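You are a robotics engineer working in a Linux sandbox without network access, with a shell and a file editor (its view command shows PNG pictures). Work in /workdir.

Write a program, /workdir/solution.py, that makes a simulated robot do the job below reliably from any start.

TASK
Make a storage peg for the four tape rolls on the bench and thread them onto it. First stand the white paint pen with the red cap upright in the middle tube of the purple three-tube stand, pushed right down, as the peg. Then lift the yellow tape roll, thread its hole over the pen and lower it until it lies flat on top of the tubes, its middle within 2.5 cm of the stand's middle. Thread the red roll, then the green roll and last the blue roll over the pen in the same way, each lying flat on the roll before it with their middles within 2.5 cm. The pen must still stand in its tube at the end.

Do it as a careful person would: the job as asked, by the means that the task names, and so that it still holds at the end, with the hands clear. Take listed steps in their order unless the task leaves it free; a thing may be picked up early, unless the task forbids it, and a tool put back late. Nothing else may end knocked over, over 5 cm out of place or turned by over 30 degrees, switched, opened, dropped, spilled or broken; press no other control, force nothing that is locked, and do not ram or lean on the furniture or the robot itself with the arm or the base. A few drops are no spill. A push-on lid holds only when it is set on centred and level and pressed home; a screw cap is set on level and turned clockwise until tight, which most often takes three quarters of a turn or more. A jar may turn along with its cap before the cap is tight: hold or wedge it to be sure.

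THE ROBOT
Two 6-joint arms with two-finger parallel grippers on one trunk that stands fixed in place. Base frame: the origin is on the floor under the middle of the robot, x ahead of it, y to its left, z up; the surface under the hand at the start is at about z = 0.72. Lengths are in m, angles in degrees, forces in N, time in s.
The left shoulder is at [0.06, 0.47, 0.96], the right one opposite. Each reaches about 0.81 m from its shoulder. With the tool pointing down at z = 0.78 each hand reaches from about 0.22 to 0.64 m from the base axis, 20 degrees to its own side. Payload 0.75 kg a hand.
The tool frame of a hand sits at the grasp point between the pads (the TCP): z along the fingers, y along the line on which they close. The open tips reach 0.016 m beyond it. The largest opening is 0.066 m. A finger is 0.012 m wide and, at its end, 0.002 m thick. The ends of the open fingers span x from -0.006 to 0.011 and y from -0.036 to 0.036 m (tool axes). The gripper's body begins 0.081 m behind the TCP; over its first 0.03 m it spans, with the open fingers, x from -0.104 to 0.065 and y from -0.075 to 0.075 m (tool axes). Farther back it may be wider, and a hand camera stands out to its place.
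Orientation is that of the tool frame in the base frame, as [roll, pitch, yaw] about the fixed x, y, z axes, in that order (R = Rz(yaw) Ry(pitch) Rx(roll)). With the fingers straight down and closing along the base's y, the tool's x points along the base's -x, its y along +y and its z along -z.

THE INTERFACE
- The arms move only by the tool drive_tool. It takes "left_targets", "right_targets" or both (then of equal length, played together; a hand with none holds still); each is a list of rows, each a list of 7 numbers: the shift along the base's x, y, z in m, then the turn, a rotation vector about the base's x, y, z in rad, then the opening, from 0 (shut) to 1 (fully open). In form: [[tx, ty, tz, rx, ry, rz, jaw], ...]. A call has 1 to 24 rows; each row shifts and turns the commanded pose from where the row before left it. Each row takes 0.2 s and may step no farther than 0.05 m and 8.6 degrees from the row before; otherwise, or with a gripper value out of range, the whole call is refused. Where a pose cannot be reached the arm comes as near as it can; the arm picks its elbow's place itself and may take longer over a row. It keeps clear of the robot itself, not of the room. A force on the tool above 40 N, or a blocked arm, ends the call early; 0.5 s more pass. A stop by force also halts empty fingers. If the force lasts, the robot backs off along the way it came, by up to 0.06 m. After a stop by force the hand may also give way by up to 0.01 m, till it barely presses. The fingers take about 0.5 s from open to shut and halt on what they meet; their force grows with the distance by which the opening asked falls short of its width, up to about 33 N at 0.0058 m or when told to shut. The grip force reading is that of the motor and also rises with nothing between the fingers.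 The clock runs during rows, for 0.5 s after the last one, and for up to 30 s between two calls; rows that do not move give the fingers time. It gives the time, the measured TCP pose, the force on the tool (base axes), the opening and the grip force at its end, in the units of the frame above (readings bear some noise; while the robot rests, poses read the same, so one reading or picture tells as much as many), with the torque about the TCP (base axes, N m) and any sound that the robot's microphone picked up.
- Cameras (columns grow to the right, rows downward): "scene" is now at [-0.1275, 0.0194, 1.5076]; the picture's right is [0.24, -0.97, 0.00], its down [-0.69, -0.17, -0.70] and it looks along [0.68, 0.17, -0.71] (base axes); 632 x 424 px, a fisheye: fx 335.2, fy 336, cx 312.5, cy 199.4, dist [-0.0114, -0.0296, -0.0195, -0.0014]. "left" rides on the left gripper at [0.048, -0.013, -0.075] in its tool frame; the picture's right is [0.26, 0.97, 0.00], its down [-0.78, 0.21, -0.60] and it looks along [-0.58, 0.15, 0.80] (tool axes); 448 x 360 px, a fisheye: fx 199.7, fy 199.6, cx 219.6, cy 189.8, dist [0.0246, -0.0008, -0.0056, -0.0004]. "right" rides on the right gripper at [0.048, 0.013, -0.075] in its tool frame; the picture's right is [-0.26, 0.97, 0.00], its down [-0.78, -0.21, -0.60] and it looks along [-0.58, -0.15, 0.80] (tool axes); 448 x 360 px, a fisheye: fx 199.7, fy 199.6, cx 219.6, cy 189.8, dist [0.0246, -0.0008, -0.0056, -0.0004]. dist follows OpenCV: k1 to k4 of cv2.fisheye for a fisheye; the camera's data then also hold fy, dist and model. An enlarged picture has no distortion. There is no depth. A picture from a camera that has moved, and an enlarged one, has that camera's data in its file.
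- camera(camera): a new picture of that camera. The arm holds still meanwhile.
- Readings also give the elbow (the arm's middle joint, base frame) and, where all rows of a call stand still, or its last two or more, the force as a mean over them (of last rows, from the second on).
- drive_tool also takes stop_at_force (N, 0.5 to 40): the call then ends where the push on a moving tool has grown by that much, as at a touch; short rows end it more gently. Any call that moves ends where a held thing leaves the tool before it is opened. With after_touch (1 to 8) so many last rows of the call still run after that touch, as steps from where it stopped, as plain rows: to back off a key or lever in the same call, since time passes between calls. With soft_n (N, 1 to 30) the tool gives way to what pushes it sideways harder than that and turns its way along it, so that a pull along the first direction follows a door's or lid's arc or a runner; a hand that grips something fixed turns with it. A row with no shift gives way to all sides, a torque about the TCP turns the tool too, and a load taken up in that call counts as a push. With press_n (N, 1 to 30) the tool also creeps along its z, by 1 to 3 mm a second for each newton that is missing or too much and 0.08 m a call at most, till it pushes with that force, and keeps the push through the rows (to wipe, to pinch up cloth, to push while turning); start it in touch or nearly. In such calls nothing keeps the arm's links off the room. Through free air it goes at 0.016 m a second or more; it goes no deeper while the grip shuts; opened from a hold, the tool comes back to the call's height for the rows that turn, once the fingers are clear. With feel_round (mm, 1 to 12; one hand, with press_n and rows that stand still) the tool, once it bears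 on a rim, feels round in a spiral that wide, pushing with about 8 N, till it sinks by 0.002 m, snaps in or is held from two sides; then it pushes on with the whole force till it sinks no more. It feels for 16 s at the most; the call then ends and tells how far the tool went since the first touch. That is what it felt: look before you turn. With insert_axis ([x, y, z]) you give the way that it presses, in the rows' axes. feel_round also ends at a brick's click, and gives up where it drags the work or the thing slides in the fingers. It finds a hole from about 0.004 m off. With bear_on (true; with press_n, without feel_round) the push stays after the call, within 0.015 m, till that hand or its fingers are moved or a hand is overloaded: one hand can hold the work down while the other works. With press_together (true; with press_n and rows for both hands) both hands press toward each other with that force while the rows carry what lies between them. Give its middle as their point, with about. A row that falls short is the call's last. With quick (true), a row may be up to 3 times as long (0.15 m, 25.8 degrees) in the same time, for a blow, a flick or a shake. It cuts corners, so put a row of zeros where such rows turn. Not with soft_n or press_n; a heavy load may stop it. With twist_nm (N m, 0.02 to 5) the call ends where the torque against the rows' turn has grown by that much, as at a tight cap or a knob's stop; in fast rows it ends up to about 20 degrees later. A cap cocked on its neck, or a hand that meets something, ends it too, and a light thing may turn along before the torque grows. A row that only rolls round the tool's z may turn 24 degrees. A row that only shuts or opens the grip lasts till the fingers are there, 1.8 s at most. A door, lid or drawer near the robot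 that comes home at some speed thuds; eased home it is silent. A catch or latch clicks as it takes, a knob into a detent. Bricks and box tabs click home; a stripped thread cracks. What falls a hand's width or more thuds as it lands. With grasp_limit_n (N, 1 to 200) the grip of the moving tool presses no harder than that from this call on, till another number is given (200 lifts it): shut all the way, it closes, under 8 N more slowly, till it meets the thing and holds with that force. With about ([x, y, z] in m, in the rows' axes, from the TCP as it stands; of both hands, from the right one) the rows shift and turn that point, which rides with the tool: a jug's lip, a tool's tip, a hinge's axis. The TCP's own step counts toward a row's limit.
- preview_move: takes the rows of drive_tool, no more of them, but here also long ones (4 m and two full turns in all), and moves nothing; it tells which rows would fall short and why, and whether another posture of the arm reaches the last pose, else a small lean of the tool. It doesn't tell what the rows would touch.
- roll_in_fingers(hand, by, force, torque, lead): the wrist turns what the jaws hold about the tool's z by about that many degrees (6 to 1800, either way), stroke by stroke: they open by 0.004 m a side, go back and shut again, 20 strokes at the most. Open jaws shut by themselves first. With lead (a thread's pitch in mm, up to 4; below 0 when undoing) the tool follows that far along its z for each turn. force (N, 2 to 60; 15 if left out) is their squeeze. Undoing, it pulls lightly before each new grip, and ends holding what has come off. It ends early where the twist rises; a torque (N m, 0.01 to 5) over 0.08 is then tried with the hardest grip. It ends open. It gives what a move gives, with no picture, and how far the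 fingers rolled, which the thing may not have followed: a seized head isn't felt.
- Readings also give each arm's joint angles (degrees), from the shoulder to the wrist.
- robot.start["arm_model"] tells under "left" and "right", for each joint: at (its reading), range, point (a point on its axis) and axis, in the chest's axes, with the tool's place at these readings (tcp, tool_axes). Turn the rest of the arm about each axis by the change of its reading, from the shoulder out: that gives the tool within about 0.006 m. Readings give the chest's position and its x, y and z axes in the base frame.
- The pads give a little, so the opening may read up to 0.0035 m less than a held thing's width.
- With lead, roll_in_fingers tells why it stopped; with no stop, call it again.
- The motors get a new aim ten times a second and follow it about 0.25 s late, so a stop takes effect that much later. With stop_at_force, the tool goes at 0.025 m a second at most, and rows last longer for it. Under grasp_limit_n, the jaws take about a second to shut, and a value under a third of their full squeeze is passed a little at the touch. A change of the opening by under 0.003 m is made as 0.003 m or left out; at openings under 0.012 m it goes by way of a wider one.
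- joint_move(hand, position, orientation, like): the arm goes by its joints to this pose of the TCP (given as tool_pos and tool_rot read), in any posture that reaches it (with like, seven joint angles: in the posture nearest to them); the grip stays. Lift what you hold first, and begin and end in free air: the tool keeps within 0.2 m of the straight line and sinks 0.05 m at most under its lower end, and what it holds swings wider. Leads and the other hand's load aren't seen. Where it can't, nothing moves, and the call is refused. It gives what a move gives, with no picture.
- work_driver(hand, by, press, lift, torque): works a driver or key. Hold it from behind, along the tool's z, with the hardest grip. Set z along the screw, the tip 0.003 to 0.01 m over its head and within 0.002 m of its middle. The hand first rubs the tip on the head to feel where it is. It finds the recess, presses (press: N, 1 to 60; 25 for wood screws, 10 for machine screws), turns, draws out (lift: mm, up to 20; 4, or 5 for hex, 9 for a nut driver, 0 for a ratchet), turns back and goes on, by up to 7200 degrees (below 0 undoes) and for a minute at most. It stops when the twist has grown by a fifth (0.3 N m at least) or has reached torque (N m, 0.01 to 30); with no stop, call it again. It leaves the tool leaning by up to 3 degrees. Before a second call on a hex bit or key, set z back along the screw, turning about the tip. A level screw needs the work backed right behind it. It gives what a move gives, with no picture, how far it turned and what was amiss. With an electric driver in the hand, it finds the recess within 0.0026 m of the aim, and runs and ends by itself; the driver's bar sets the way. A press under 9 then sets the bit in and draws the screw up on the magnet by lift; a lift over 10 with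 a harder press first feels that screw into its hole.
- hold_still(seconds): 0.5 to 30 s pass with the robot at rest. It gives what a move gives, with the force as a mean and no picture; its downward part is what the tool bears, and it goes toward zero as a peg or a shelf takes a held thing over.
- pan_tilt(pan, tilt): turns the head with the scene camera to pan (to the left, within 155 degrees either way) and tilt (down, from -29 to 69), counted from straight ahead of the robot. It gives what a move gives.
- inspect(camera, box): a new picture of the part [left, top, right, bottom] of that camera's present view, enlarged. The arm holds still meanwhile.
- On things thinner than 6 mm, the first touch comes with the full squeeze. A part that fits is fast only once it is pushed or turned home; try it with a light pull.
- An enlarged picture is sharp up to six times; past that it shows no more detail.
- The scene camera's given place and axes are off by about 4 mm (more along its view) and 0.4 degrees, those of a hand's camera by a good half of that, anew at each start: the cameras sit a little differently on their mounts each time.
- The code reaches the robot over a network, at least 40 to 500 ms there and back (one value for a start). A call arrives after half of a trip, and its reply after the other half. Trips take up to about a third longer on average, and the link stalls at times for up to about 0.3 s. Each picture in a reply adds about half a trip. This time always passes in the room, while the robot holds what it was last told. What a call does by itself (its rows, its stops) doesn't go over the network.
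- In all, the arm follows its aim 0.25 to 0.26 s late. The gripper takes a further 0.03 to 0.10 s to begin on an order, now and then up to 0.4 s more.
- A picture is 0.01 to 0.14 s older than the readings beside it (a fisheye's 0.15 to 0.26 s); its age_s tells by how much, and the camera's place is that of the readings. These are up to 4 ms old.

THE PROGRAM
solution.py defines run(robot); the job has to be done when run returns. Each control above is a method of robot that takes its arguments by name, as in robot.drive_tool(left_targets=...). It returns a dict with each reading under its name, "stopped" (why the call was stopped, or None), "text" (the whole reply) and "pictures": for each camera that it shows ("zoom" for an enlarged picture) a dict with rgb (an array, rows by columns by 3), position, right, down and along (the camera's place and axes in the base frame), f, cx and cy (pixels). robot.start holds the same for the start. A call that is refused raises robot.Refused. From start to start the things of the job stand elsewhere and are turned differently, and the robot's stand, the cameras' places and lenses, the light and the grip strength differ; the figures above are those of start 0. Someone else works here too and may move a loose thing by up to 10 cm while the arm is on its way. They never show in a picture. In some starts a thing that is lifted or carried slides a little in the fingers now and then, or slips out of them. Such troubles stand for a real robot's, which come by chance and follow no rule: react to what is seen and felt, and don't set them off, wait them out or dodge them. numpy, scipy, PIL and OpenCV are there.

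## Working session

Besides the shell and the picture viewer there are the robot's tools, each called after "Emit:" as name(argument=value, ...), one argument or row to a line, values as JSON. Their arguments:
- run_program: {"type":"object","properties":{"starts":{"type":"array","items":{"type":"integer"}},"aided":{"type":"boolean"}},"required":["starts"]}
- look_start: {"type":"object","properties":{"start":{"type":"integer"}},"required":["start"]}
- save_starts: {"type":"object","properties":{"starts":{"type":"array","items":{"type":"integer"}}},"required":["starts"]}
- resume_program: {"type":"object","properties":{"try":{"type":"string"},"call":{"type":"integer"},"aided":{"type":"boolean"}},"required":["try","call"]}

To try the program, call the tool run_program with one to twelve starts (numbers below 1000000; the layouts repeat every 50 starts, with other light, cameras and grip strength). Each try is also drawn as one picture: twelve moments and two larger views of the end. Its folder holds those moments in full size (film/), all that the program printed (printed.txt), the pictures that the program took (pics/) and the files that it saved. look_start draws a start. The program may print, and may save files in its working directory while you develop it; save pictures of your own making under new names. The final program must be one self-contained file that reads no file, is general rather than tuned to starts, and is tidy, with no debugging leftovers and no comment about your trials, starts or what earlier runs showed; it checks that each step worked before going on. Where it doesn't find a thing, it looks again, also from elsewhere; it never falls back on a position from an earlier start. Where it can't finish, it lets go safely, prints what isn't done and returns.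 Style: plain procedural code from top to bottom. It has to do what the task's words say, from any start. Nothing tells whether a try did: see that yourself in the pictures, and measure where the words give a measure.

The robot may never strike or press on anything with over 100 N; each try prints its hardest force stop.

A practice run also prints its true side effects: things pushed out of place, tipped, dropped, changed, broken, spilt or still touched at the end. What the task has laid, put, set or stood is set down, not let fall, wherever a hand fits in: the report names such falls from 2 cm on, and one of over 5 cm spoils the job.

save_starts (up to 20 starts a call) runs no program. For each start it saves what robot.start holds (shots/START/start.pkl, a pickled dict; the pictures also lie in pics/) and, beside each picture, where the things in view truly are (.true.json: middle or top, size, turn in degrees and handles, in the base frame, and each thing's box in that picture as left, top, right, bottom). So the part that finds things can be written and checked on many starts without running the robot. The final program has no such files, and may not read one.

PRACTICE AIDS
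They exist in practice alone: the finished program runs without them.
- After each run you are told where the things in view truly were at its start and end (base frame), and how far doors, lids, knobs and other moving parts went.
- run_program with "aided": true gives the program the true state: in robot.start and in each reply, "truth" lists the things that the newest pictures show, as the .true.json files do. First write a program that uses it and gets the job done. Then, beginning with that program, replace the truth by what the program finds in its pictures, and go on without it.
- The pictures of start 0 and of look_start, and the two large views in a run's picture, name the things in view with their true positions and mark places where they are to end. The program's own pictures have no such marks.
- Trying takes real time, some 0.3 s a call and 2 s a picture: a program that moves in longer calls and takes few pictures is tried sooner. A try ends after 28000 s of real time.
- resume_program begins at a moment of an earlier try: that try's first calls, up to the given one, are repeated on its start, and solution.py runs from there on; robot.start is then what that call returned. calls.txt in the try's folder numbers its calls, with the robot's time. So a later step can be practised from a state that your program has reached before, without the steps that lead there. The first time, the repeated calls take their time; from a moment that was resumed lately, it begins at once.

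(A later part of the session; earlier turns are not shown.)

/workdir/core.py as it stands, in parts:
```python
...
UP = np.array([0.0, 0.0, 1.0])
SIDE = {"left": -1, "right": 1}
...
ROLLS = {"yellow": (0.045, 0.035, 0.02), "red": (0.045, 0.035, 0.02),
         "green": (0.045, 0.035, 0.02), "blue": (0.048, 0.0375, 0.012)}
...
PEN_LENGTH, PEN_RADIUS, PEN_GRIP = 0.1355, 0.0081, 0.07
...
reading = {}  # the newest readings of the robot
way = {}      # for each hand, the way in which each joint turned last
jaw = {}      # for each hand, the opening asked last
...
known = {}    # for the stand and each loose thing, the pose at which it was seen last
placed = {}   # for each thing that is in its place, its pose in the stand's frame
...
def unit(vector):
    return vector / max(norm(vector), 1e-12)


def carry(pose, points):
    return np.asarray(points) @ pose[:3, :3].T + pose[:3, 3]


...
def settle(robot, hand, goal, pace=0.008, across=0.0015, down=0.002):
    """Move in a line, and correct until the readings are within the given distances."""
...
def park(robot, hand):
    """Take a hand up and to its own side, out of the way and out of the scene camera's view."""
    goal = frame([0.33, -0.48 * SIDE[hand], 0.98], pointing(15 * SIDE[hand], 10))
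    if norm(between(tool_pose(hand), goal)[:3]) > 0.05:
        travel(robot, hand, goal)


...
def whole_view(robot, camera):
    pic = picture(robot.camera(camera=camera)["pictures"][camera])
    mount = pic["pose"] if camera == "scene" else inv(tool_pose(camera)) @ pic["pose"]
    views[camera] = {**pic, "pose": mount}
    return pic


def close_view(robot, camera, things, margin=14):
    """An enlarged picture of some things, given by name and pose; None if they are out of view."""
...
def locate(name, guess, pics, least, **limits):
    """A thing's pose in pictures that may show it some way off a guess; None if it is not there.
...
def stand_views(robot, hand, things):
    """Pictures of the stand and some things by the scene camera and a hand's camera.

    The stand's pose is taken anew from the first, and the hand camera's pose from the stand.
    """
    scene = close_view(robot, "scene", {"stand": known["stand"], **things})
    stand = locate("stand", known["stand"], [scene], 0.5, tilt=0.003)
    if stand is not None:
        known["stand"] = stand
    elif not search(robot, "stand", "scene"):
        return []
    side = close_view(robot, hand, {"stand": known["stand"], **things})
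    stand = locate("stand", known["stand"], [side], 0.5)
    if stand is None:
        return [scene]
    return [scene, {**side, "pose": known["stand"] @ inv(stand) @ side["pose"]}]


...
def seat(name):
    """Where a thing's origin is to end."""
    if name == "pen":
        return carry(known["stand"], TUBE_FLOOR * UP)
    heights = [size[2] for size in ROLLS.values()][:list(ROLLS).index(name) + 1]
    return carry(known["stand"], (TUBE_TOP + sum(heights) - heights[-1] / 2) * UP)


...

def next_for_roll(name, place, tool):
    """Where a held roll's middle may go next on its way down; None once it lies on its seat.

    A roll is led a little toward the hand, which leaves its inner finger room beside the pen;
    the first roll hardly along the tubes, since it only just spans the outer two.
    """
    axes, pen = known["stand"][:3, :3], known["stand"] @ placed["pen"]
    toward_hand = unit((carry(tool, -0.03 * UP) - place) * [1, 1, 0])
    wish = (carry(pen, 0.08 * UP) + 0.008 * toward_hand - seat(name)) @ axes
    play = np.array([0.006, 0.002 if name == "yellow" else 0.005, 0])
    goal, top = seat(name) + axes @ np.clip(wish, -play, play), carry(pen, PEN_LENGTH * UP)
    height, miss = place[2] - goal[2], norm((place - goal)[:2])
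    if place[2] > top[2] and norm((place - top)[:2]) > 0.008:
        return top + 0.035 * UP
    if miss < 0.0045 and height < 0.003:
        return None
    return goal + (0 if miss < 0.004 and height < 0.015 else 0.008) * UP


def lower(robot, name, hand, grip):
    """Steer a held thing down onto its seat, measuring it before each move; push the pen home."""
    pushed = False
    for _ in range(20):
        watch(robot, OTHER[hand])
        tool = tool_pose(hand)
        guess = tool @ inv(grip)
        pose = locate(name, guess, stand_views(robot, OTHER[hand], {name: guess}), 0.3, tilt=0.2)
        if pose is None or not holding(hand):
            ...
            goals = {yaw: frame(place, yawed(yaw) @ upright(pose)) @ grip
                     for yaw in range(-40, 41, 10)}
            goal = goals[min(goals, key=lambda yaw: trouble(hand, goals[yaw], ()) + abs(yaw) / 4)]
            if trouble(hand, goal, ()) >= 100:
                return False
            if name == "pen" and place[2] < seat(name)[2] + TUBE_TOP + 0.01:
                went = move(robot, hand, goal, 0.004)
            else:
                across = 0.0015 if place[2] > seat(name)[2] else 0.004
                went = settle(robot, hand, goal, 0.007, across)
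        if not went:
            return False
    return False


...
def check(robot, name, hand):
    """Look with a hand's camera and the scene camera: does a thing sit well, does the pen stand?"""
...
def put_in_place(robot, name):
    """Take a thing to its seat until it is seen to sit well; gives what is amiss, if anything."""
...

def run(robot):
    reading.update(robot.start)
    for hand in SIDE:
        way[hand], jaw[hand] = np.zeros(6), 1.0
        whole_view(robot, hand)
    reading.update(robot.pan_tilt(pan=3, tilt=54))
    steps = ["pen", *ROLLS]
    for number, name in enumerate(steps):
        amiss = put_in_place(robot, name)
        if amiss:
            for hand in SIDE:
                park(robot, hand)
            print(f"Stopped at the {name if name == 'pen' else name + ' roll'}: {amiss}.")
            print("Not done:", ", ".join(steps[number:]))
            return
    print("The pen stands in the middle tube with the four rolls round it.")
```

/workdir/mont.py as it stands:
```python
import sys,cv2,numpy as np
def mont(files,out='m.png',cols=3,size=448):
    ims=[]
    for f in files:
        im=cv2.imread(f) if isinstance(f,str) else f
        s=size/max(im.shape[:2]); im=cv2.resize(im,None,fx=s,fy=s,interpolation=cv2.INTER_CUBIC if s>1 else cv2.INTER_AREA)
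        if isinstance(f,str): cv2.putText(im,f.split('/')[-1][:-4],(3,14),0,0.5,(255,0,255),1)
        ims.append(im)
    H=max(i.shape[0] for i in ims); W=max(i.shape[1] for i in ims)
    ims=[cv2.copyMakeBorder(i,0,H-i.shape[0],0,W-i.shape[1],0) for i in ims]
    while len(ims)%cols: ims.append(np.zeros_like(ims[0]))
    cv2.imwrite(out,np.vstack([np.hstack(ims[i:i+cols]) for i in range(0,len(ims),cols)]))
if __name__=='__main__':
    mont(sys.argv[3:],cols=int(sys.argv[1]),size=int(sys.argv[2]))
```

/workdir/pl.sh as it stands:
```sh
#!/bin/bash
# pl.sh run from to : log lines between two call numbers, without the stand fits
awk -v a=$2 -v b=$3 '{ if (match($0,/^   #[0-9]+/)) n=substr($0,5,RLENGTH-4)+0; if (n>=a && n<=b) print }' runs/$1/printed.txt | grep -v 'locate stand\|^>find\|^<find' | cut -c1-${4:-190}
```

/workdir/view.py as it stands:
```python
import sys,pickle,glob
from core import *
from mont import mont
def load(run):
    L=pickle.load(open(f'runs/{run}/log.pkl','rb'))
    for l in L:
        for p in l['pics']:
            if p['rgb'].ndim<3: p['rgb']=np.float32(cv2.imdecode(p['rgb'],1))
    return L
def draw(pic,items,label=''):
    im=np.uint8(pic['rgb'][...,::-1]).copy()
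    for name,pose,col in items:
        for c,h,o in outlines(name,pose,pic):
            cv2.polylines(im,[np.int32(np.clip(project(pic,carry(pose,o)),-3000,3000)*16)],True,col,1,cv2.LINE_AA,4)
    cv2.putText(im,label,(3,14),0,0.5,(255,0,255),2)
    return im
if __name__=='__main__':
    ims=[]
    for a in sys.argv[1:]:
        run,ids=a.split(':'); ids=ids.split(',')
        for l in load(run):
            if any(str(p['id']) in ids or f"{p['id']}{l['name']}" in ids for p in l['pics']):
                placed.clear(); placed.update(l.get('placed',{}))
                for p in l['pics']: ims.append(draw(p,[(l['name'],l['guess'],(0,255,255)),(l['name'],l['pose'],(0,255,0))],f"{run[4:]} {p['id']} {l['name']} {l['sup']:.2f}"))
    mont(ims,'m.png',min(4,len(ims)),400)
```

```bash
cd /workdir && ./pl.sh 036_start56 92 122 200 | grep -v locate; grep -n "GRIP yellow" runs/03[56]_start*/printed.txt | cut -c1-120; python3 view.py 035_start81:78,81 035_start64:131,134,170,176,259
```

```text
   #93 t162.3 l n12 p[0.3312, 0.4791, 0.9838] q[-4, -20, 0, 126, 4, 65, -21] F[12.9, 1.1, 0.9] w0.0661
MEASURE [91, 92] pen sup 0.76 off [-0.5 -2.5 -1.3] ax [-0.3  0.4] dguess [-0.5 -2.5 -1.3] TRUE [-1. -3. 61.] tilt 0 ERR [ 0.1  0.9 -0.8]
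<check [np.True_, np.True_]
<put_in_place None
>put_in_place ['yellow'] call 93
GRIP yellow left z [0.77, 0.0, -0.64] x [-0.64, 0.0, -0.77] heading -90 cost 4.8
>pick_up ['yellow', 'left', np.int64(-90)] call 97
   #98 t169.8 l n15 p[0.317, 0.175, 0.9242] q[28, 3, 0, 130, 73, 46, -115] F[0.7, 1.6, 5.2] w0.0661
   #99 t172.0 l n6 p[0.3185, 0.1702, 0.8139] q[29, 23, 0, 132, 96, 43, -147] F[-7.6, 4.3, 6.7] w0.0661
   #101 t174.3 l n3 p[0.3024, 0.1563, 0.7709] q[34, 31, 0, 132, 109, 42, -159] F[-6.2, 6.4, 6.6] w0.0661
   #103 t176.7 l n2 p[0.3036, 0.1556, 0.7704] q[34, 31, 0, 132, 110, 42, -160] F[-3.8, 1.8, 7.5] w0.0339
   #104 t178.4 l n4 p[0.3029, 0.144, 0.7495] q[36, 36, 0, 130, 113, 42, -162] F[-5.8, 5.9, 9.3] w0.0339
   #105 t180.4 l n5 p[0.3023, 0.1434, 0.739] q[36, 38, 0, 129, 114, 43, -164] F[-5.3, 5.0, 9.7] w0.0339 press
   #106 t182.4 l n5 p[0.303, 0.1427, 0.737] q[36, 38, 0, 129, 115, 44, -165] F[-7.4, 7.5, 12.4] w0.0336 press
   #107 t184.3 l n5 p[0.3032, 0.1425, 0.737] q[36, 38, 0, 129, 115, 44, -165] F[-7.6, 8.0, 14.7] w0.0336 press
   #108 t185.5 l n1 p[0.3028, 0.1425, 0.737] q[36, 38, 0, 129, 115, 44, -165] F[8.0, -8.1, -5.9] w0.0342
   #109 t187.0 l n2 p[0.3025, 0.1435, 0.737] q[35, 38, 0, 129, 115, 44, -164] F[6.5, -6.6, -0.1] w0.0113
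<pick_up True
>bring ['yellow', 'left'] call 109
   #110 t192.9 l n24 p[0.3087, 0.1272, 0.9305] q[42, 6, 0, 115, 40, 45, -64] F[-9.5, 8.6, -1.6] w0.0113
   #111 t198.9 l n24 p[0.4094, 0.0112, 0.9223] q[60, 29, 0, 83, -33, 42, 45] F[-6.9, 12.0, 1.4] w0.0113
   #112 t200.8 l n5 p[0.4169, -0.0348, 0.9203] q[64, 35, 0, 78, -52, 38, 72] F[-7.4, 16.3, 2.4] w0.0113
>lower ['yellow', 'left'] call 112
   #113 t204.2 r n12 p[0.3721, -0.1838, 0.9532] q[30, -1, 0, 125, 58, 32, -84] F[0.7, -0.9, 5.3] w0.0655
MEASURE [114, 115] yellow sup 0.59 off [ -0.1   6.6 135.2] ax [3.9 1.7] dguess [0.  5.4 3.6] tilt 4 ERR [-0.1  1.6  1.2]
   #116 t207.4 l n3 p[0.415, -0.0441, 0.9064] q[65, 38, 0, 77, -60, 39, 78] F[-4.7, 16.1, 2.1] w0.0113
MEASURE [117, 118] yellow sup 0.63 off [ -1.4  -0.8 117.9] ax [ 0.1 -0.1] dguess [-0.   0.9 -1. ] tilt 0 ERR [-0.4  1.2  0.9]
   #119 t213.3 l n16 p[0.4128, -0.0396, 0.798] q[65, 49, 0, 80, -78, 34, 100] F[-7.2, 13.1, 6.5] w0.0113
   #120 t214.4 l n1 p[0.4142, -0.0402, 0.7949] q[65, 50, 0, 80, -78, 34, 100] F[-5.5, 15.0, 5.8] w0.0113
<lower False
>lay_down ['left', 0.92] call 125
runs/035_start64/printed.txt:131:GRIP yellow left z [0.77, 0.0, -0.64] x [-0.64, 0.0, -0.77] heading -80 cost 4.1
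runs/035_start64/printed.txt:144:GRIP yellow left z [0.34, 0.0, -0.94] x [-0.94, 0.0, -0.34] heading 10 cost 2.0
runs/035_start64/printed.txt:160:GRIP yellow right z [0.77, 0.0, -0.64] x [-0.64, 0.0, -0.77] heading 30 cost 4.0
runs/035_start70/printed.txt:78:GRIP yellow left z [0.77, 0.0, -0.64] x [-0.64, 0.0, -0.77] heading 30 cost 3.0
runs/035_start75/printed.txt:74:GRIP yellow left z [0.77, 0.0, -0.64] x [-0.64, 0.0, -0.77] heading 30 cost 2.9
runs/035_start81/printed.txt:74:GRIP yellow left z [0.77, 0.0, -0.64] x [-0.64, 0.0, -0.77] heading 30 cost 2.9
runs/035_start84/printed.txt:78:GRIP yellow left z [0.77, 0.0, -0.64] x [-0.64, 0.0, -0.77] heading 40 cost 3.0
runs/035_start85/printed.txt:113:GRIP yellow left z [0.71, 0.0, -0.71] x [-0.71, 0.0, -0.71] heading 40 cost 3.4
runs/035_start86/printed.txt:78:GRIP yellow left z [0.77, 0.0, -0.64] x [-0.64, 0.0, -0.77] heading 10 cost 2.9
runs/035_start87/printed.txt:102:GRIP yellow left z [0.77, 0.0, -0.64] x [-0.64, 0.0, -0.77] heading 40 cost 3.1
runs/036_start50/printed.txt:90:GRIP yellow left z [0.77, 0.0, -0.64] x [-0.64, 0.0, -0.77] heading 30 cost 2.9
runs/036_start53/printed.txt:77:GRIP yellow left z [0.77, 0.0, -0.64] x [-0.64, 0.0, -0.77] heading -90 cost 4.2
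runs/036_start53/printed.txt:87:GRIP yellow left z [0.71, 0.0, -0.71] x [-0.71, 0.0, -0.71] heading -100 cost 5.8
runs/036_start56/printed.txt:127:GRIP yellow left z [0.77, 0.0, -0.64] x [-0.64, 0.0, -0.77] heading -90 cost 4.8
runs/036_start56/printed.txt:190:GRIP yellow right z [0.77, 0.0, -0.64] x [-0.64, 0.0, -0.77] heading 90 cost 5.6
runs/036_start59/printed.txt:78:GRIP yellow left z [0.77, 0.0, -0.64] x [-0.64, 0.0, -0.77] heading 40 cost 3.3
runs/036_start60/printed.txt:72:GRIP yellow left z [0.77, 0.0, -0.64] x [-0.64, 0.0, -0.77] heading -80 cost 3.4
runs/036_start61/printed.txt:77:GRIP yellow left z [0.77, 0.0, -0.64] x [-0.64, 0.0, -0.77] heading -90 cost 4.1
runs/036_start63/printed.txt:103:GRIP yellow right z [0.77, 0.0, -0.64] x [-0.64, 0.0, -0.77] heading 40 cost 4.0
runs/036_start66/printed.txt:128:GRIP yellow left z [0.71, 0.0, -0.71] x [-0.71, 0.0, -0.71] heading -110 cost 7.5
runs/036_start88/printed.txt:136:GRIP yellow left z [0.77, 0.0, -0.64] x [-0.64, 0.0, -0.77] heading -90 cost 4.6
runs/036_start89/printed.txt:111:GRIP yellow left z [0.77, 0.0, -0.64] x [-0.64, 0.0, -0.77] heading -80 cost 3.0
```

View /workdir/m.png

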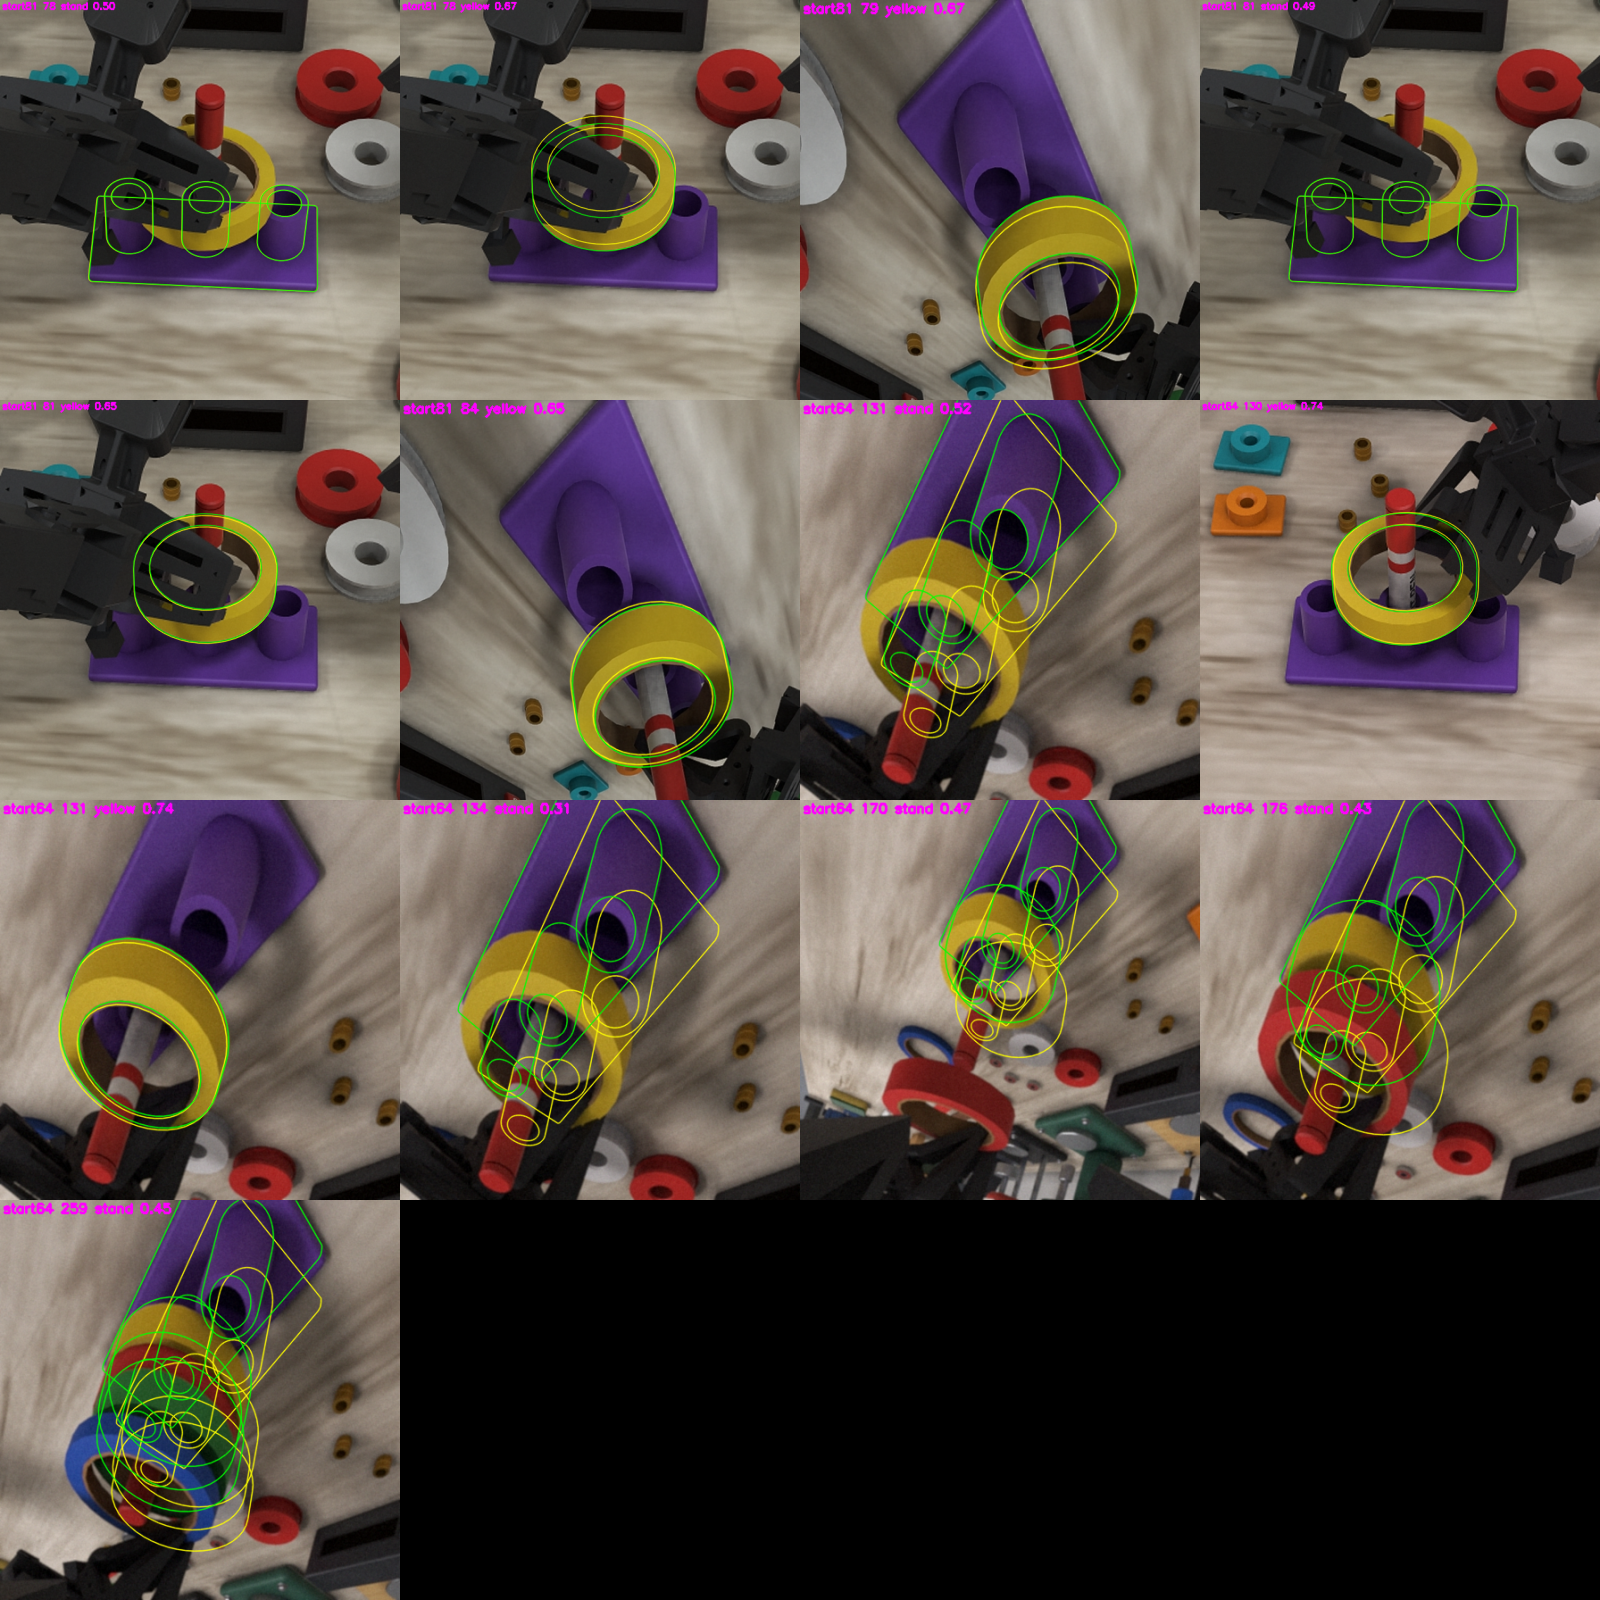

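```bash
cd /workdir && cp core.py core_v8.py && python3 - <<'E'
s=open('core.py').read()
def rep(a,b):
    global s
    assert s.count(a)==1,a
    s=s.replace(a,b)
rep("""    stand = locate("stand", known["stand"], [scene], 0.5, tilt=0.003)
""","""    stand = locate("stand", known["stand"], [scene], 0.33, tilt=0.003)
""")
rep("""    side = close_view(robot, hand, {"stand": known["stand"], **things})
    stand = locate("stand", known["stand"], [side], 0.5)
""","""    side = close_view(robot, hand, {"stand": known["stand"], **things}, 30)
    stand = locate("stand", known["stand"], [side], 0.45)
""")
a=s.index("def next_for_roll"); b=s.index("def lower(")
s=s[:a]+'''def next_for_roll(name, place, tool):
    """Where a held roll's middle may go next on its way down; None once it may be let go.

    The lower rolls are led a little toward the hand, which leaves its inner finger room beside
    the pen; the first hardly along the tubes, since it only just spans the outer two. A roll
    stops a hair short of its seat, since fingertips that bear on the stack would tip it.
    """
    axes, pen = known["stand"][:3, :3], known["stand"] @ placed["pen"]
    top = carry(pen, PEN_LENGTH * UP)
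    toward_hand = unit((carry(tool, -0.03 * UP) - place) * [1, 1, 0])
    lead = 0.15 * max(top[2] - seat(name)[2] - 0.03, 0)
    wish = (carry(pen, 0.08 * UP) + lead * toward_hand - seat(name)) @ axes
    play = np.array([0.005, 0.002 if name == "yellow" else 0.005, 0])
    goal = seat(name) + axes @ np.clip(wish, -play, play) + 0.0035 * UP
    height, miss = place[2] - goal[2], norm((place - goal)[:2])
    if place[2] > top[2] and norm((place - top)[:2]) > 0.008:
        return top + 0.035 * UP
    if miss < 0.0045 and abs(height) < 0.002:
        return None
    return goal + (0 if miss < 0.004 and height < 0.015 else 0.007) * UP


'''+s[b:]
rep("""                across = 0.0015 if place[2] > seat(name)[2] else 0.004
                went = settle(robot, hand, goal, 0.007, across)
""","""                last = place[2] < seat(name)[2] + 0.005
                went = settle(robot, hand, goal, 0.007, 0.004 if last else 0.0015, 0.0017)
""")
a=s.index("def run(robot)")
s=s[:a]+'''def take_stock(robot):
    """Strike from the placed things, from the last one back, those that no longer sit well."""
    for hand in SIDE:
        park(robot, hand)
    while placed:
        name, pose = placed.popitem()
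        if any(all(check(robot, name, hand)) for hand in SIDE):
            placed[name] = pose
            return


def run(robot):
    reading.update(robot.start)
    for hand in SIDE:
        way[hand], jaw[hand] = np.zeros(6), 1.0
        whole_view(robot, hand)
    reading.update(robot.pan_tilt(pan=3, tilt=54))
    titles = {"pen": "the pen", **{roll: f"the {roll} roll" for roll in ROLLS}}
    for name, title in titles.items():
        amiss = put_in_place(robot, name)
        if amiss:
            take_stock(robot)
            print(f"Stopped at {title}: {amiss}.")
            print("Not in place:", ", ".join(titles[other] for other in titles if other not in placed))
            return
    print("The pen stands in the middle tube with the four rolls round it.")
'''
s=s.replace('''            print("Not in place:", ", ".join(titles[other] for other in titles if other not in placed))
''','''            print("Not done:", ", ".join(titles[step] for step in titles if step not in placed))
''')
open('core.py','w').write(s)
E
awk 'length>100{print FILENAME": "FNR": "length": "$0}' core.py; python3 -c "import core"; cat core.py dbg.py > solution.py; diff core_v8.py core.py | head -120
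```

```text
607c607
<     stand = locate("stand", known["stand"], [scene], 0.5, tilt=0.003)
---
>     stand = locate("stand", known["stand"], [scene], 0.33, tilt=0.003)
612,613c612,613
<     side = close_view(robot, hand, {"stand": known["stand"], **things})
<     stand = locate("stand", known["stand"], [side], 0.5)
---
>     side = close_view(robot, hand, {"stand": known["stand"], **things}, 30)
>     stand = locate("stand", known["stand"], [side], 0.45)
878c878
<     """Where a held roll's middle may go next on its way down; None once it lies on its seat.
---
>     """Where a held roll's middle may go next on its way down; None once it may be let go.
880,881c880,882
<     A roll is led a little toward the hand, which leaves its inner finger room beside the pen;
<     the first roll hardly along the tubes, since it only just spans the outer two.
---
>     The lower rolls are led a little toward the hand, which leaves its inner finger room beside
>     the pen; the first hardly along the tubes, since it only just spans the outer two. A roll
>     stops a hair short of its seat, since fingertips that bear on the stack would tip it.
883a885
>     top = carry(pen, PEN_LENGTH * UP)
885,887c887,890
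<     wish = (carry(pen, 0.08 * UP) + 0.008 * toward_hand - seat(name)) @ axes
<     play = np.array([0.006, 0.002 if name == "yellow" else 0.005, 0])
<     goal, top = seat(name) + axes @ np.clip(wish, -play, play), carry(pen, PEN_LENGTH * UP)
---
>     lead = 0.15 * max(top[2] - seat(name)[2] - 0.03, 0)
>     wish = (carry(pen, 0.08 * UP) + lead * toward_hand - seat(name)) @ axes
>     play = np.array([0.005, 0.002 if name == "yellow" else 0.005, 0])
>     goal = seat(name) + axes @ np.clip(wish, -play, play) + 0.0035 * UP
891c894
<     if miss < 0.0045 and height < 0.003:
---
>     if miss < 0.0045 and abs(height) < 0.002:
893c896
<     return goal + (0 if miss < 0.004 and height < 0.015 else 0.008) * UP
---
>     return goal + (0 if miss < 0.004 and height < 0.015 else 0.007) * UP
922,923c925,926
<                 across = 0.0015 if place[2] > seat(name)[2] else 0.004
<                 went = settle(robot, hand, goal, 0.007, across)
---
>                 last = place[2] < seat(name)[2] + 0.005
>                 went = settle(robot, hand, goal, 0.007, 0.004 if last else 0.0015, 0.0017)
995a999,1009
> def take_stock(robot):
>     """Strike from the placed things, from the last one back, those that no longer sit well."""
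>     for hand in SIDE:
>         park(robot, hand)
>     while placed:
>         name, pose = placed.popitem()
>         if any(all(check(robot, name, hand)) for hand in SIDE):
>             placed[name] = pose
>             return
> 
> 
1002,1003c1016,1017
<     steps = ["pen", *ROLLS]
<     for number, name in enumerate(steps):
---
>     titles = {"pen": "the pen", **{roll: f"the {roll} roll" for roll in ROLLS}}
>     for name, title in titles.items():
1006,1009c1020,1022
<             for hand in SIDE:
<                 park(robot, hand)
<             print(f"Stopped at the {name if name == 'pen' else name + ' roll'}: {amiss}.")
<             print("Not done:", ", ".join(steps[number:]))
---
>             take_stock(robot)
>             print(f"Stopped at {title}: {amiss}.")
>             print("Not done:", ", ".join(titles[step] for step in titles if step not in placed))
```

Emit:
run_program(
  starts=[89,56,64,81,84,53,86,51,52,54],
  aided=true,
)

```text
start 89: the program ran to its end; ended at 251 s after 205 calls; force stops 0; side effects: none; picture: runs/037_start89/film.png
truly, at the start (base frame, m): paint pen middle [0.359, 0.08, 0.728], turned -90.0 degrees; paint pen stand middle well top [0.471, 0.132, 0.728], turned 90.0 degrees; tape roll middle [0.39, 0.284, 0.73], turned 124.0 degrees; assembly bench top [0.71, 0.05, 0.72], turned 0.0 degrees; tape roll middle [0.405, -0.084, 0.73], turned -95.0 degrees; tape roll middle [0.543, 0.307, 0.73], turned 100.0 degrees; masking tape middle [0.395, -0.221, 0.726], turned 88.0 degrees; paint pen cap middle [0.305, 0.08, 0.728], turned -90.0 degrees; paint pen stand middle [0.471, 0.132, 0.744], turned 90.0 degrees; printed mount middle [0.61, 0.215, 0.729], turned -88.0 degrees; paint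 pot cap middle [0.675, 0.325, 0.772], turned -92.0 degrees; paint pot middle [0.675, 0.325, 0.747], turned -92.0 degrees; printed vase middle [0.651, 0.471, 0.765], turned 20.0 degrees; printed mount middle [0.67, 0.22, 0.729], turned -95.0 degrees; ball bearing middle [0.605, -0.085, 0.723], turned -92.0 degrees; idler wheel middle [0.612, 0.0, 0.729], turned -88.0 degrees
truly, at the end (base frame, m): paint pen middle [0.472, 0.132, 0.789], turned 4.0 degrees; paint pen stand middle well top [0.471, 0.132, 0.728], turned 90.0 degrees; tape roll middle [0.475, 0.134, 0.778], turned 120.0 degrees; assembly bench top [0.71, 0.05, 0.72], turned 0.0 degrees; tape roll middle [0.476, 0.137, 0.798], turned -149.0 degrees; tape roll middle [0.473, 0.135, 0.818], turned 78.0 degrees; masking tape middle [0.471, 0.133, 0.834], turned 158.0 degrees; sponge middle [0.44, -0.68, 0.736]; game turret middle [0.54, 0.7, 0.748], turned -95.0 degrees; paint pen middle [0.54, -0.661, 0.728], turned 0.0 degrees; brass eyelet middle [0.6, -0.465, 0.722], turned -88.0 degrees; printed vase middle [0.651, 0.471, 0.765], turned 20.0 degrees; game turret middle [0.48, 0.76, 0.748], turned -88.0 degrees; paint pen cap middle [0.472, 0.132, 0.843], turned 4.0 degrees; printed vase middle [0.652, 0.58, 0.765], turned 0.0 degrees; test cube middle [0.63, -0.57, 0.73], turned -88.0 degrees
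truly, parts that move: insert press power switch turns from 0 (shut) to 24 (open) degrees: -0 at the start, -0 to -0 on the way, -0 at the end; bench scale tare button slides from 0 (shut) to 3 (open) mm: -0 at the start, -0 to -0 on the way, -0 at the end
   #201 t243.2 r n7 p[0.4991, 0.0829, 0.9064] q[53, 48, 0, 58, -12, 24, 26] F[14.1, 18.8, -6.0] w0.0166
<bring True
   #202 t247.6 r n19 p[0.3304, -0.4751, 1.0003] q[-5, -22, 0, 125, 6, 68, -22] F[10.9, -0.5, 1.4] w0.0166
>check ['blue', 'left'] call 202
 [203] locate stand sup 0.99 [472.2 133.9 720.8] ax[-0.3  0.2 57.3] d[-0.2 -0.1  0.3 -0.  -0.  -0. ]
 [204] locate stand sup 0.95 [456.9 134.2 710.9] ax[ 0.9 -2.  57.3] d[-15.3   0.3  -9.9   2.1   1.2  -3.2]
   #205 t250.6 l n11 p[0.3292, 0.4803, 0.9783] q[-4, -20, 0, 127, 4, 65, -21] F[14.4, -0.5, 1.1] w0.0659
MEASURE [203, 204] blue sup 0.97 off [0.1 1.3 0.3] ax [0.4 0.5] dguess [0.1 1.3 0.3] tilt 0 ERR [0.1 0.3 0.3]
MEASURE [203, 204] cap sup 1.00 off [ 1.6  0.2 -0.5] ax [-0.5  0.2] dguess [ 1.1 -0.  -0. ] TRUE [  1.   0. 115.] tilt 0 ERR [-0.4  0.5 -0.5]
<check [np.True_, True]
<put_in_place None
The pen stands in the middle tube with the four rolls round it.
............................................................................................................................................................................................................................................................................................................
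............................................................................................................................................................................................................................................................................................................
............................................................................................................................................................................................................................................................................................................
............................................................................................................................................................................................................................................................................................................
............................................................................................................................................................................................................................................................................................................
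EVENTS ['pen', 'yellow', 'red', 'green', 'blue'] [] real 847 cpu 13

start 56: the program ran to its end; ended at 438 s after 254 calls; force stops 0; side effects: none; picture: runs/037_start56/film.png
truly, at the start (base frame, m): paint pen middle [0.259, -0.02, 0.728], turned -90.0 degrees; paint pen stand middle well top [0.4, -0.068, 0.728], turned 90.0 degrees; tape roll middle [0.279, 0.142, 0.73], turned 64.0 degrees; assembly bench top [0.61, -0.05, 0.72], turned 0.0 degrees; tape roll middle [0.268, -0.139, 0.73], turned -83.0 degrees; tape roll middle [0.454, 0.323, 0.73], turned -180.0 degrees; masking tape middle [0.401, -0.204, 0.726], turned 0.0 degrees; paint pen stand middle [0.4, -0.068, 0.744], turned 90.0 degrees; ball bearing middle [0.505, -0.185, 0.723], turned -92.0 degrees; idler wheel middle [0.512, -0.1, 0.729], turned -88.0 degrees; ball bearing middle [0.545, -0.2, 0.723], turned -88.0 degrees; badge back middle [0.512, -0.3, 0.723], turned -88.0 degrees; ball bearing middle [0.58, -0.18, 0.723], turned -95.0 degrees; printed mount middle [0.51, 0.115, 0.729], turned -88.0 degrees; paint pen cap middle [0.205, -0.02, 0.728], turned -90.0 degrees; paint pot cap middle [0.575, 0.225, 0.772], turned -92.0 degrees
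truly, at the end (base frame, m): paint pen middle [0.399, -0.07, 0.789], turned -178.0 degrees; paint pen stand middle well top [0.4, -0.068, 0.728], turned 90.0 degrees; tape roll middle [0.4, -0.065, 0.778], turned 133.0 degrees; assembly bench top [0.61, -0.05, 0.72], turned 0.0 degrees; tape roll middle [0.403, -0.073, 0.798], turned -96.0 degrees; tape roll middle [0.402, -0.069, 0.818], turned 153.0 degrees; masking tape middle [0.397, -0.069, 0.834], turned 105.0 degrees; game turret middle [0.44, 0.6, 0.748], turned -95.0 degrees; game turret middle [0.38, 0.66, 0.748], turned -88.0 degrees; printed vase middle [0.552, 0.48, 0.765], turned 0.0 degrees; brass eyelet middle [0.5, -0.565, 0.722], turned -88.0 degrees; printed vase middle [0.551, 0.371, 0.765], turned 20.0 degrees; leather key tag middle [0.53, -0.48, 0.722], turned -88.0 degrees; badge front middle [0.512, -0.385, 0.723], turned -88.0 degrees; brass eyelet middle [0.525, -0.545, 0.722], turned -95.0 degrees; toy rocket middle [0.53, 0.62, 0.757], turned -95.0 degrees
truly, parts that move: insert press power switch turns from 0 (shut) to 24 (open) degrees: -0 at the start, -0 to -0 on the way, -0 at the end; bench scale tare button slides from 0 (shut) to 3 (open) mm: -0 at the start, -0 to -0 on the way, -0 at the end
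r n13 p[0.3325, -0.4762, 0.9937] q[-3, -22, 0, 125, 3, 66, -20] F[12.6, -0.4, 2.1] w0.0174
>check ['blue', 'left'] call 251
 [252] locate stand sup 0.99 [401.2 -70.7 720.5] ax[-0.5  0.4 57.3] d[-0.1  0.  -0.  -0.  -0.   0. ]
 [253] locate stand sup 0.96 [390.7 -56.5 707.3] ax[-1.  -2.6 57.2] d[-10.5  14.2 -13.2   3.   -0.4  -3. ]
   #254 t438.0 l n12 p[0.3321, 0.4804, 0.9834] q[-4, -20, 0, 126, 3, 65, -21] F[13.9, 0.9, 0.5] w0.0655
MEASURE [252, 253] blue sup 0.93 off [-2.3 -1.4 -0. ] ax [0.6 0.1] dguess [-2.3 -1.4 -0. ] tilt 0 ERR [ 0.7 -0.4 -0. ]
MEASURE [252, 253] cap sup 0.97 off [-0.5 -2.3 -0.2] ax [-0.8  0.4] dguess [ 0.5 -0.3 -0.5] TRUE [-1. -2. 61.] tilt 0 ERR [-1.1  0.5 53.8]
<check [np.True_, True]
<put_in_place None
The pen stands in the middle tube with the four rolls round it.
............................................................................................................................................................................................................................................................................................................
............................................................................................................................................................................................................................................................................................................
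............................................................................................................................................................................................................................................................................................................
............................................................................................................................................................................................................................................................................................................
............................................................................................................................................................................................................................................................................................................
EVENTS ['pen', 'yellow', 'red', 'green', 'blue'] ['rej-pen#9', 'rej-pen#10', 'rej-pen#11', 'lay_down(right)#37', 'shift_over(pen)#37', 'rej-pen#43', 'rej-pen#44', 'rej-pen#45'] real 1147 cpu 16

start 64: the program ran to its end; ended at 381 s after 298 calls; force stops 0; side effects: none; picture: runs/037_start64/film.png
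truly, at the start (base frame, m): paint pen middle [0.309, 0.03, 0.728], turned -90.0 degrees; paint pen stand middle well top [0.452, 0.049, 0.728], turned 90.0 degrees; tape roll middle [0.33, 0.227, 0.73], turned 11.0 degrees; assembly bench top [0.66, 0.0, 0.72], turned 0.0 degrees; tape roll middle [0.33, -0.124, 0.73], turned 5.0 degrees; tape roll middle [0.478, 0.39, 0.73], turned 143.0 degrees; masking tape middle [0.47, -0.219, 0.726], turned 93.0 degrees; ball bearing middle [0.555, -0.135, 0.723], turned -92.0 degrees; idler wheel middle [0.562, -0.05, 0.729], turned -88.0 degrees; paint pen stand middle [0.452, 0.049, 0.744], turned 90.0 degrees; ball bearing middle [0.595, -0.15, 0.723], turned -88.0 degrees; badge back middle [0.562, -0.25, 0.723], turned -88.0 degrees; paint pen cap middle [0.255, 0.03, 0.728], turned -90.0 degrees; ball bearing middle [0.63, -0.13, 0.723], turned -95.0 degrees; idler wheel middle [0.63, -0.03, 0.729], turned -95.0 degrees; badge back middle [0.63, -0.24, 0.723], turned -95.0 degrees
truly, at the end (base frame, m): paint pen middle [0.454, 0.051, 0.789], turned 23.0 degrees; paint pen stand middle well top [0.453, 0.049, 0.728], turned 90.0 degrees; tape roll middle [0.45, 0.049, 0.778], turned -44.0 degrees; assembly bench top [0.66, 0.0, 0.72], turned 0.0 degrees; tape roll middle [0.457, 0.046, 0.798], turned -20.0 degrees; tape roll middle [0.454, 0.052, 0.818], turned 116.0 degrees; masking tape middle [0.455, 0.05, 0.834], turned -176.0 degrees; game turret middle [0.49, 0.65, 0.748], turned -95.0 degrees; game turret middle [0.43, 0.71, 0.748], turned -88.0 degrees; printed vase middle [0.601, 0.421, 0.765], turned 20.0 degrees; brass eyelet middle [0.55, -0.515, 0.722], turned -88.0 degrees; printed vase middle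 [0.602, 0.53, 0.765], turned 0.0 degrees; brass eyelet middle [0.575, -0.495, 0.722], turned -95.0 degrees; sponge middle [0.39, -0.73, 0.736]; leather key tag middle [0.58, -0.43, 0.722], turned -88.0 degrees; brass eyelet middle [0.58, -0.535, 0.722], turned -92.0 degrees
truly, parts that move: insert press power switch turns from 0 (shut) to 24 (open) degrees: -0 at the start, -0 to -0 on the way, -0 at the end; bench scale platter slides from 0 (shut) to 3 (open) mm: -0 at the start, -0 to -0 on the way, -0 at the end; insert press ram slides from 0 (shut) to 58 (open) mm: -0 at the start, -0 to -0 on the way, -0 at the end
] F[9.8, 0.6, 1.4] w0.0174
>check ['blue', 'left'] call 295
 [296] locate stand sup 0.99 [455.8  55.9 713.3] ax[-0.4 -0.2 57.3] d[-0.1 -0.1  0.1  0.  -0.   0. ]
 [297] locate stand sup 0.95 [439.6  69.1 697.9] ax[-3.1 -5.7 56.9] d[-16.1  13.2 -15.3   5.6  -2.5  -4.5]
   #298 t380.5 l n12 p[0.3282, 0.4782, 0.9801] q[-4, -20, 0, 127, 4, 65, -21] F[13.4, 0.0, 0.5] w0.0659
MEASURE [296, 297] blue sup 0.93 off [2.3 1.  0.2] ax [ 0.6 -0.1] dguess [2.3 1.  0.2] tilt 0 ERR [0.3 0.  0.2]
MEASURE [296, 297] cap sup 1.00 off [ 0.9  2.2 -0.4] ax [-0.3 -0.5] dguess [0.7 0.3 0.1] TRUE [ 1.  2. 61.] tilt 0 ERR [-0.8 -0.7 53.6]
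<check [np.True_, True]
<put_in_place None
The pen stands in the middle tube with the four rolls round it.
............................................................................................................................................................................................................................................................................................................
............................................................................................................................................................................................................................................................................................................
............................................................................................................................................................................................................................................................................................................
............................................................................................................................................................................................................................................................................................................
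............................................................................................................................................................................................................................................................................................................
EVENTS ['pen', 'yellow', 'red', 'green', 'blue'] ['pick_up(pen)#14', 'lay_down(left)#37', 'shift_over(pen)#37', 'pick_up(yellow)#94', 'lay_down(left)#116', 'shift_over(yellow)#116', 'rej-stand#147', 'rej-stand#154', 'rej-red#162', 'pick_up(red)#162'] real 1087 cpu 20

start 81: the program ran to its end; ended at 354 s after 212 calls; force stops 0; side effects: none; picture: runs/037_start81/film.png
truly, at the start (base frame, m): paint pen middle [0.309, -0.02, 0.728], turned -90.0 degrees; paint pen stand middle well top [0.486, 0.01, 0.728], turned 90.0 degrees; tape roll middle [0.37, 0.17, 0.73], turned 0.0 degrees; assembly bench top [0.66, -0.05, 0.72], turned 0.0 degrees; tape roll middle [0.379, -0.158, 0.73], turned 96.0 degrees; tape roll middle [0.474, 0.346, 0.73], turned 88.0 degrees; masking tape middle [0.468, -0.271, 0.726], turned -89.0 degrees; ball bearing middle [0.555, -0.185, 0.723], turned -92.0 degrees; idler wheel middle [0.562, -0.1, 0.729], turned -88.0 degrees; paint pen cap middle [0.255, -0.02, 0.728], turned -90.0 degrees; paint pen stand middle [0.486, 0.01, 0.744], turned 90.0 degrees; ball bearing middle [0.595, -0.2, 0.723], turned -88.0 degrees; badge back middle [0.562, -0.3, 0.723], turned -88.0 degrees; ball bearing middle [0.63, -0.18, 0.723], turned -95.0 degrees; idler wheel middle [0.63, -0.08, 0.729], turned -95.0 degrees; badge back middle [0.63, -0.29, 0.723], turned -95.0 degrees
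truly, at the end (base frame, m): paint pen middle [0.488, 0.012, 0.789], turned 162.0 degrees; paint pen stand middle well top [0.486, 0.01, 0.728], turned 90.0 degrees; tape roll middle [0.49, 0.011, 0.778], turned -47.0 degrees; assembly bench top [0.66, -0.05, 0.72], turned 0.0 degrees; tape roll middle [0.493, 0.008, 0.798], turned 179.0 degrees; tape roll middle [0.491, 0.013, 0.818], turned 82.0 degrees; masking tape middle [0.487, 0.013, 0.834], turned -1.0 degrees; game turret middle [0.49, 0.6, 0.748], turned -95.0 degrees; game turret middle [0.43, 0.66, 0.748], turned -88.0 degrees; printed vase middle [0.602, 0.48, 0.765], turned 0.0 degrees; leather key tag middle [0.58, -0.48, 0.722], turned -88.0 degrees; badge front middle [0.562, -0.385, 0.723], turned -88.0 degrees; printed vase middle [0.601, 0.371, 0.765], turned 20.0 degrees; toy rocket middle [0.58, 0.62, 0.757], turned -95.0 degrees; sponge middle [0.39, -0.78, 0.736]; badge back middle [0.562, -0.3, 0.723], turned -88.0 degrees
truly, parts that move: insert press power switch turns from 0 (shut) to 24 (open) degrees: -0 at the start, -0 to -0 on the way, -0 at the end; insert press ram slides from 0 (shut) to 58 (open) mm: -0 at the start, -0 to -0 on the way, -0 at the end
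29, 34, -43] F[3.4, 2.5, 0.1] w0.0173
   #208 t345.5 r n8 p[0.5193, -0.0066, 0.9094] q[40, 42, 0, 63, 25, 40, -39] F[14.9, 12.9, -2.9] w0.0173
<bring True
   #209 t349.2 r n14 p[0.3332, -0.4806, 0.9956] q[-4, -22, 0, 125, 3, 66, -21] F[11.6, 0.3, 1.7] w0.0173
>check ['blue', 'left'] call 209
 [210] locate stand sup 0.98 [488.7  12.3 718.1] ax[-0.6 -0.1 57.3] d[ 0.2  0.1 -0.1  0.  -0.   0. ]
 [211] locate stand sup 0.95 [487.2  -0.7 730.2] ax[ 2.8  3.  57.2] d[ -1.5 -13.   12.1  -3.1   3.4   1.8]
   #212 t353.4 l n10 p[0.3282, 0.4793, 0.9838] q[-4, -21, 0, 126, 4, 66, -21] F[11.4, -0.1, 1.2] w0.0654
MEASURE [210, 211] blue sup 0.92 off [0.9 2.  0.1] ax [ 0.6 -0.2] dguess [0.9 2.  0.1]
MEASURE [210, 211] cap sup 0.99 off [ 1.8  1.9 -0.3] ax [-0.8 -0.4] dguess [ 0.3 -0.3 -0.1]
<check [np.True_, True]
<put_in_place None
The pen stands in the middle tube with the four rolls round it.
............................................................................................................................................................................................................................................................................................................
............................................................................................................................................................................................................................................................................................................
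............................................................................................................................................................................................................................................................................................................
............................................................................................................................................................................................................................................................................................................
............................................................................................................................................................................................................................................................................................................
EVENTS ['pen', 'yellow', 'red', 'green', 'blue'] ['rej-blue#175', 'pick_up(blue)#175'] real 962 cpu 13

start 84: the program ran to its end; ended at 257 s after 208 calls; force stops 0; side effects: none; picture: runs/037_start84/film.png
truly, at the start (base frame, m): paint pen middle [0.309, 0.03, 0.728], turned -90.0 degrees; paint pen stand middle well top [0.473, -0.002, 0.728], turned 90.0 degrees; tape roll middle [0.387, 0.212, 0.73], turned 92.0 degrees; assembly bench top [0.66, 0.0, 0.72], turned 0.0 degrees; tape roll middle [0.35, -0.15, 0.73], turned 0.0 degrees; tape roll middle [0.403, 0.338, 0.73], turned -91.0 degrees; masking tape middle [0.458, -0.227, 0.726], turned 4.0 degrees; ball bearing middle [0.555, -0.135, 0.723], turned -92.0 degrees; badge back middle [0.562, -0.25, 0.723], turned -88.0 degrees; paint pen stand middle [0.473, -0.002, 0.744], turned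 90.0 degrees; ball bearing middle [0.595, -0.15, 0.723], turned -88.0 degrees; idler wheel middle [0.562, -0.05, 0.729], turned -88.0 degrees; badge front middle [0.562, -0.335, 0.723], turned -88.0 degrees; ball bearing middle [0.63, -0.13, 0.723], turned -95.0 degrees; badge back middle [0.63, -0.24, 0.723], turned -95.0 degrees; printed mount middle [0.56, 0.165, 0.729], turned -88.0 degrees
truly, at the end (base frame, m): paint pen middle [0.476, -0.005, 0.789], turned 14.0 degrees; paint pen stand middle well top [0.474, -0.003, 0.728], turned 90.0 degrees; tape roll middle [0.48, 0.001, 0.778], turned -22.0 degrees; assembly bench top [0.66, 0.0, 0.72], turned 0.0 degrees; tape roll middle [0.478, -0.008, 0.798], turned -3.0 degrees; tape roll middle [0.477, -0.001, 0.818], turned -86.0 degrees; masking tape middle [0.477, -0.005, 0.834], turned 99.0 degrees; game turret middle [0.49, 0.65, 0.748], turned -95.0 degrees; game turret middle [0.43, 0.71, 0.748], turned -88.0 degrees; printed vase middle [0.602, 0.53, 0.765], turned 0.0 degrees; brass eyelet middle [0.55, -0.515, 0.722], turned -88.0 degrees; printed vase middle [0.601, 0.421, 0.765], turned 20.0 degrees; brass eyelet middle [0.575, -0.495, 0.722], turned -95.0 degrees; sponge middle [0.39, -0.73, 0.736]; leather key tag middle [0.58, -0.43, 0.722], turned -88.0 degrees; badge front middle [0.562, -0.335, 0.723], turned -88.0 degrees
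truly, parts that move: insert press power switch turns from 0 (shut) to 24 (open) degrees: -0 at the start, -0 to -0 on the way, -0 at the end
w0.0166
   #204 t250.7 r n8 p[0.5087, -0.0364, 0.8961] q[37, 38, 0, 74, 39, 38, -57] F[1.9, 2.9, -8.8] w0.0166
<bring True
   #205 t254.2 r n15 p[0.3353, -0.475, 0.9992] q[-3, -22, 0, 124, 3, 66, -20] F[12.2, -0.4, 2.0] w0.0166
>check ['blue', 'left'] call 205
 [206] locate stand sup 0.99 [471.4   0.4 720.4] ax[-0.5  0.1 57.3] d[ 0.  -0.1 -0.1  0.  -0.   0.1]
 [207] locate stand sup 0.98 [473.9  -4.7 719. ] ax[ 0.6 -0.1 57.3] d[ 2.6 -5.1 -1.3  0.2  1.1  0.1]
   #208 t257.2 l n10 p[0.3327, 0.4806, 0.9827] q[-5, -20, 0, 126, 4, 65, -22] F[13.0, -0.1, 0.0] w0.0657
MEASURE [206, 207] blue sup 0.95 off [ 3.8 -1.9  0. ] ax [0.5 0. ] dguess [ 3.8 -1.9  0. ] tilt 0 ERR [0.8 0.1 0. ]
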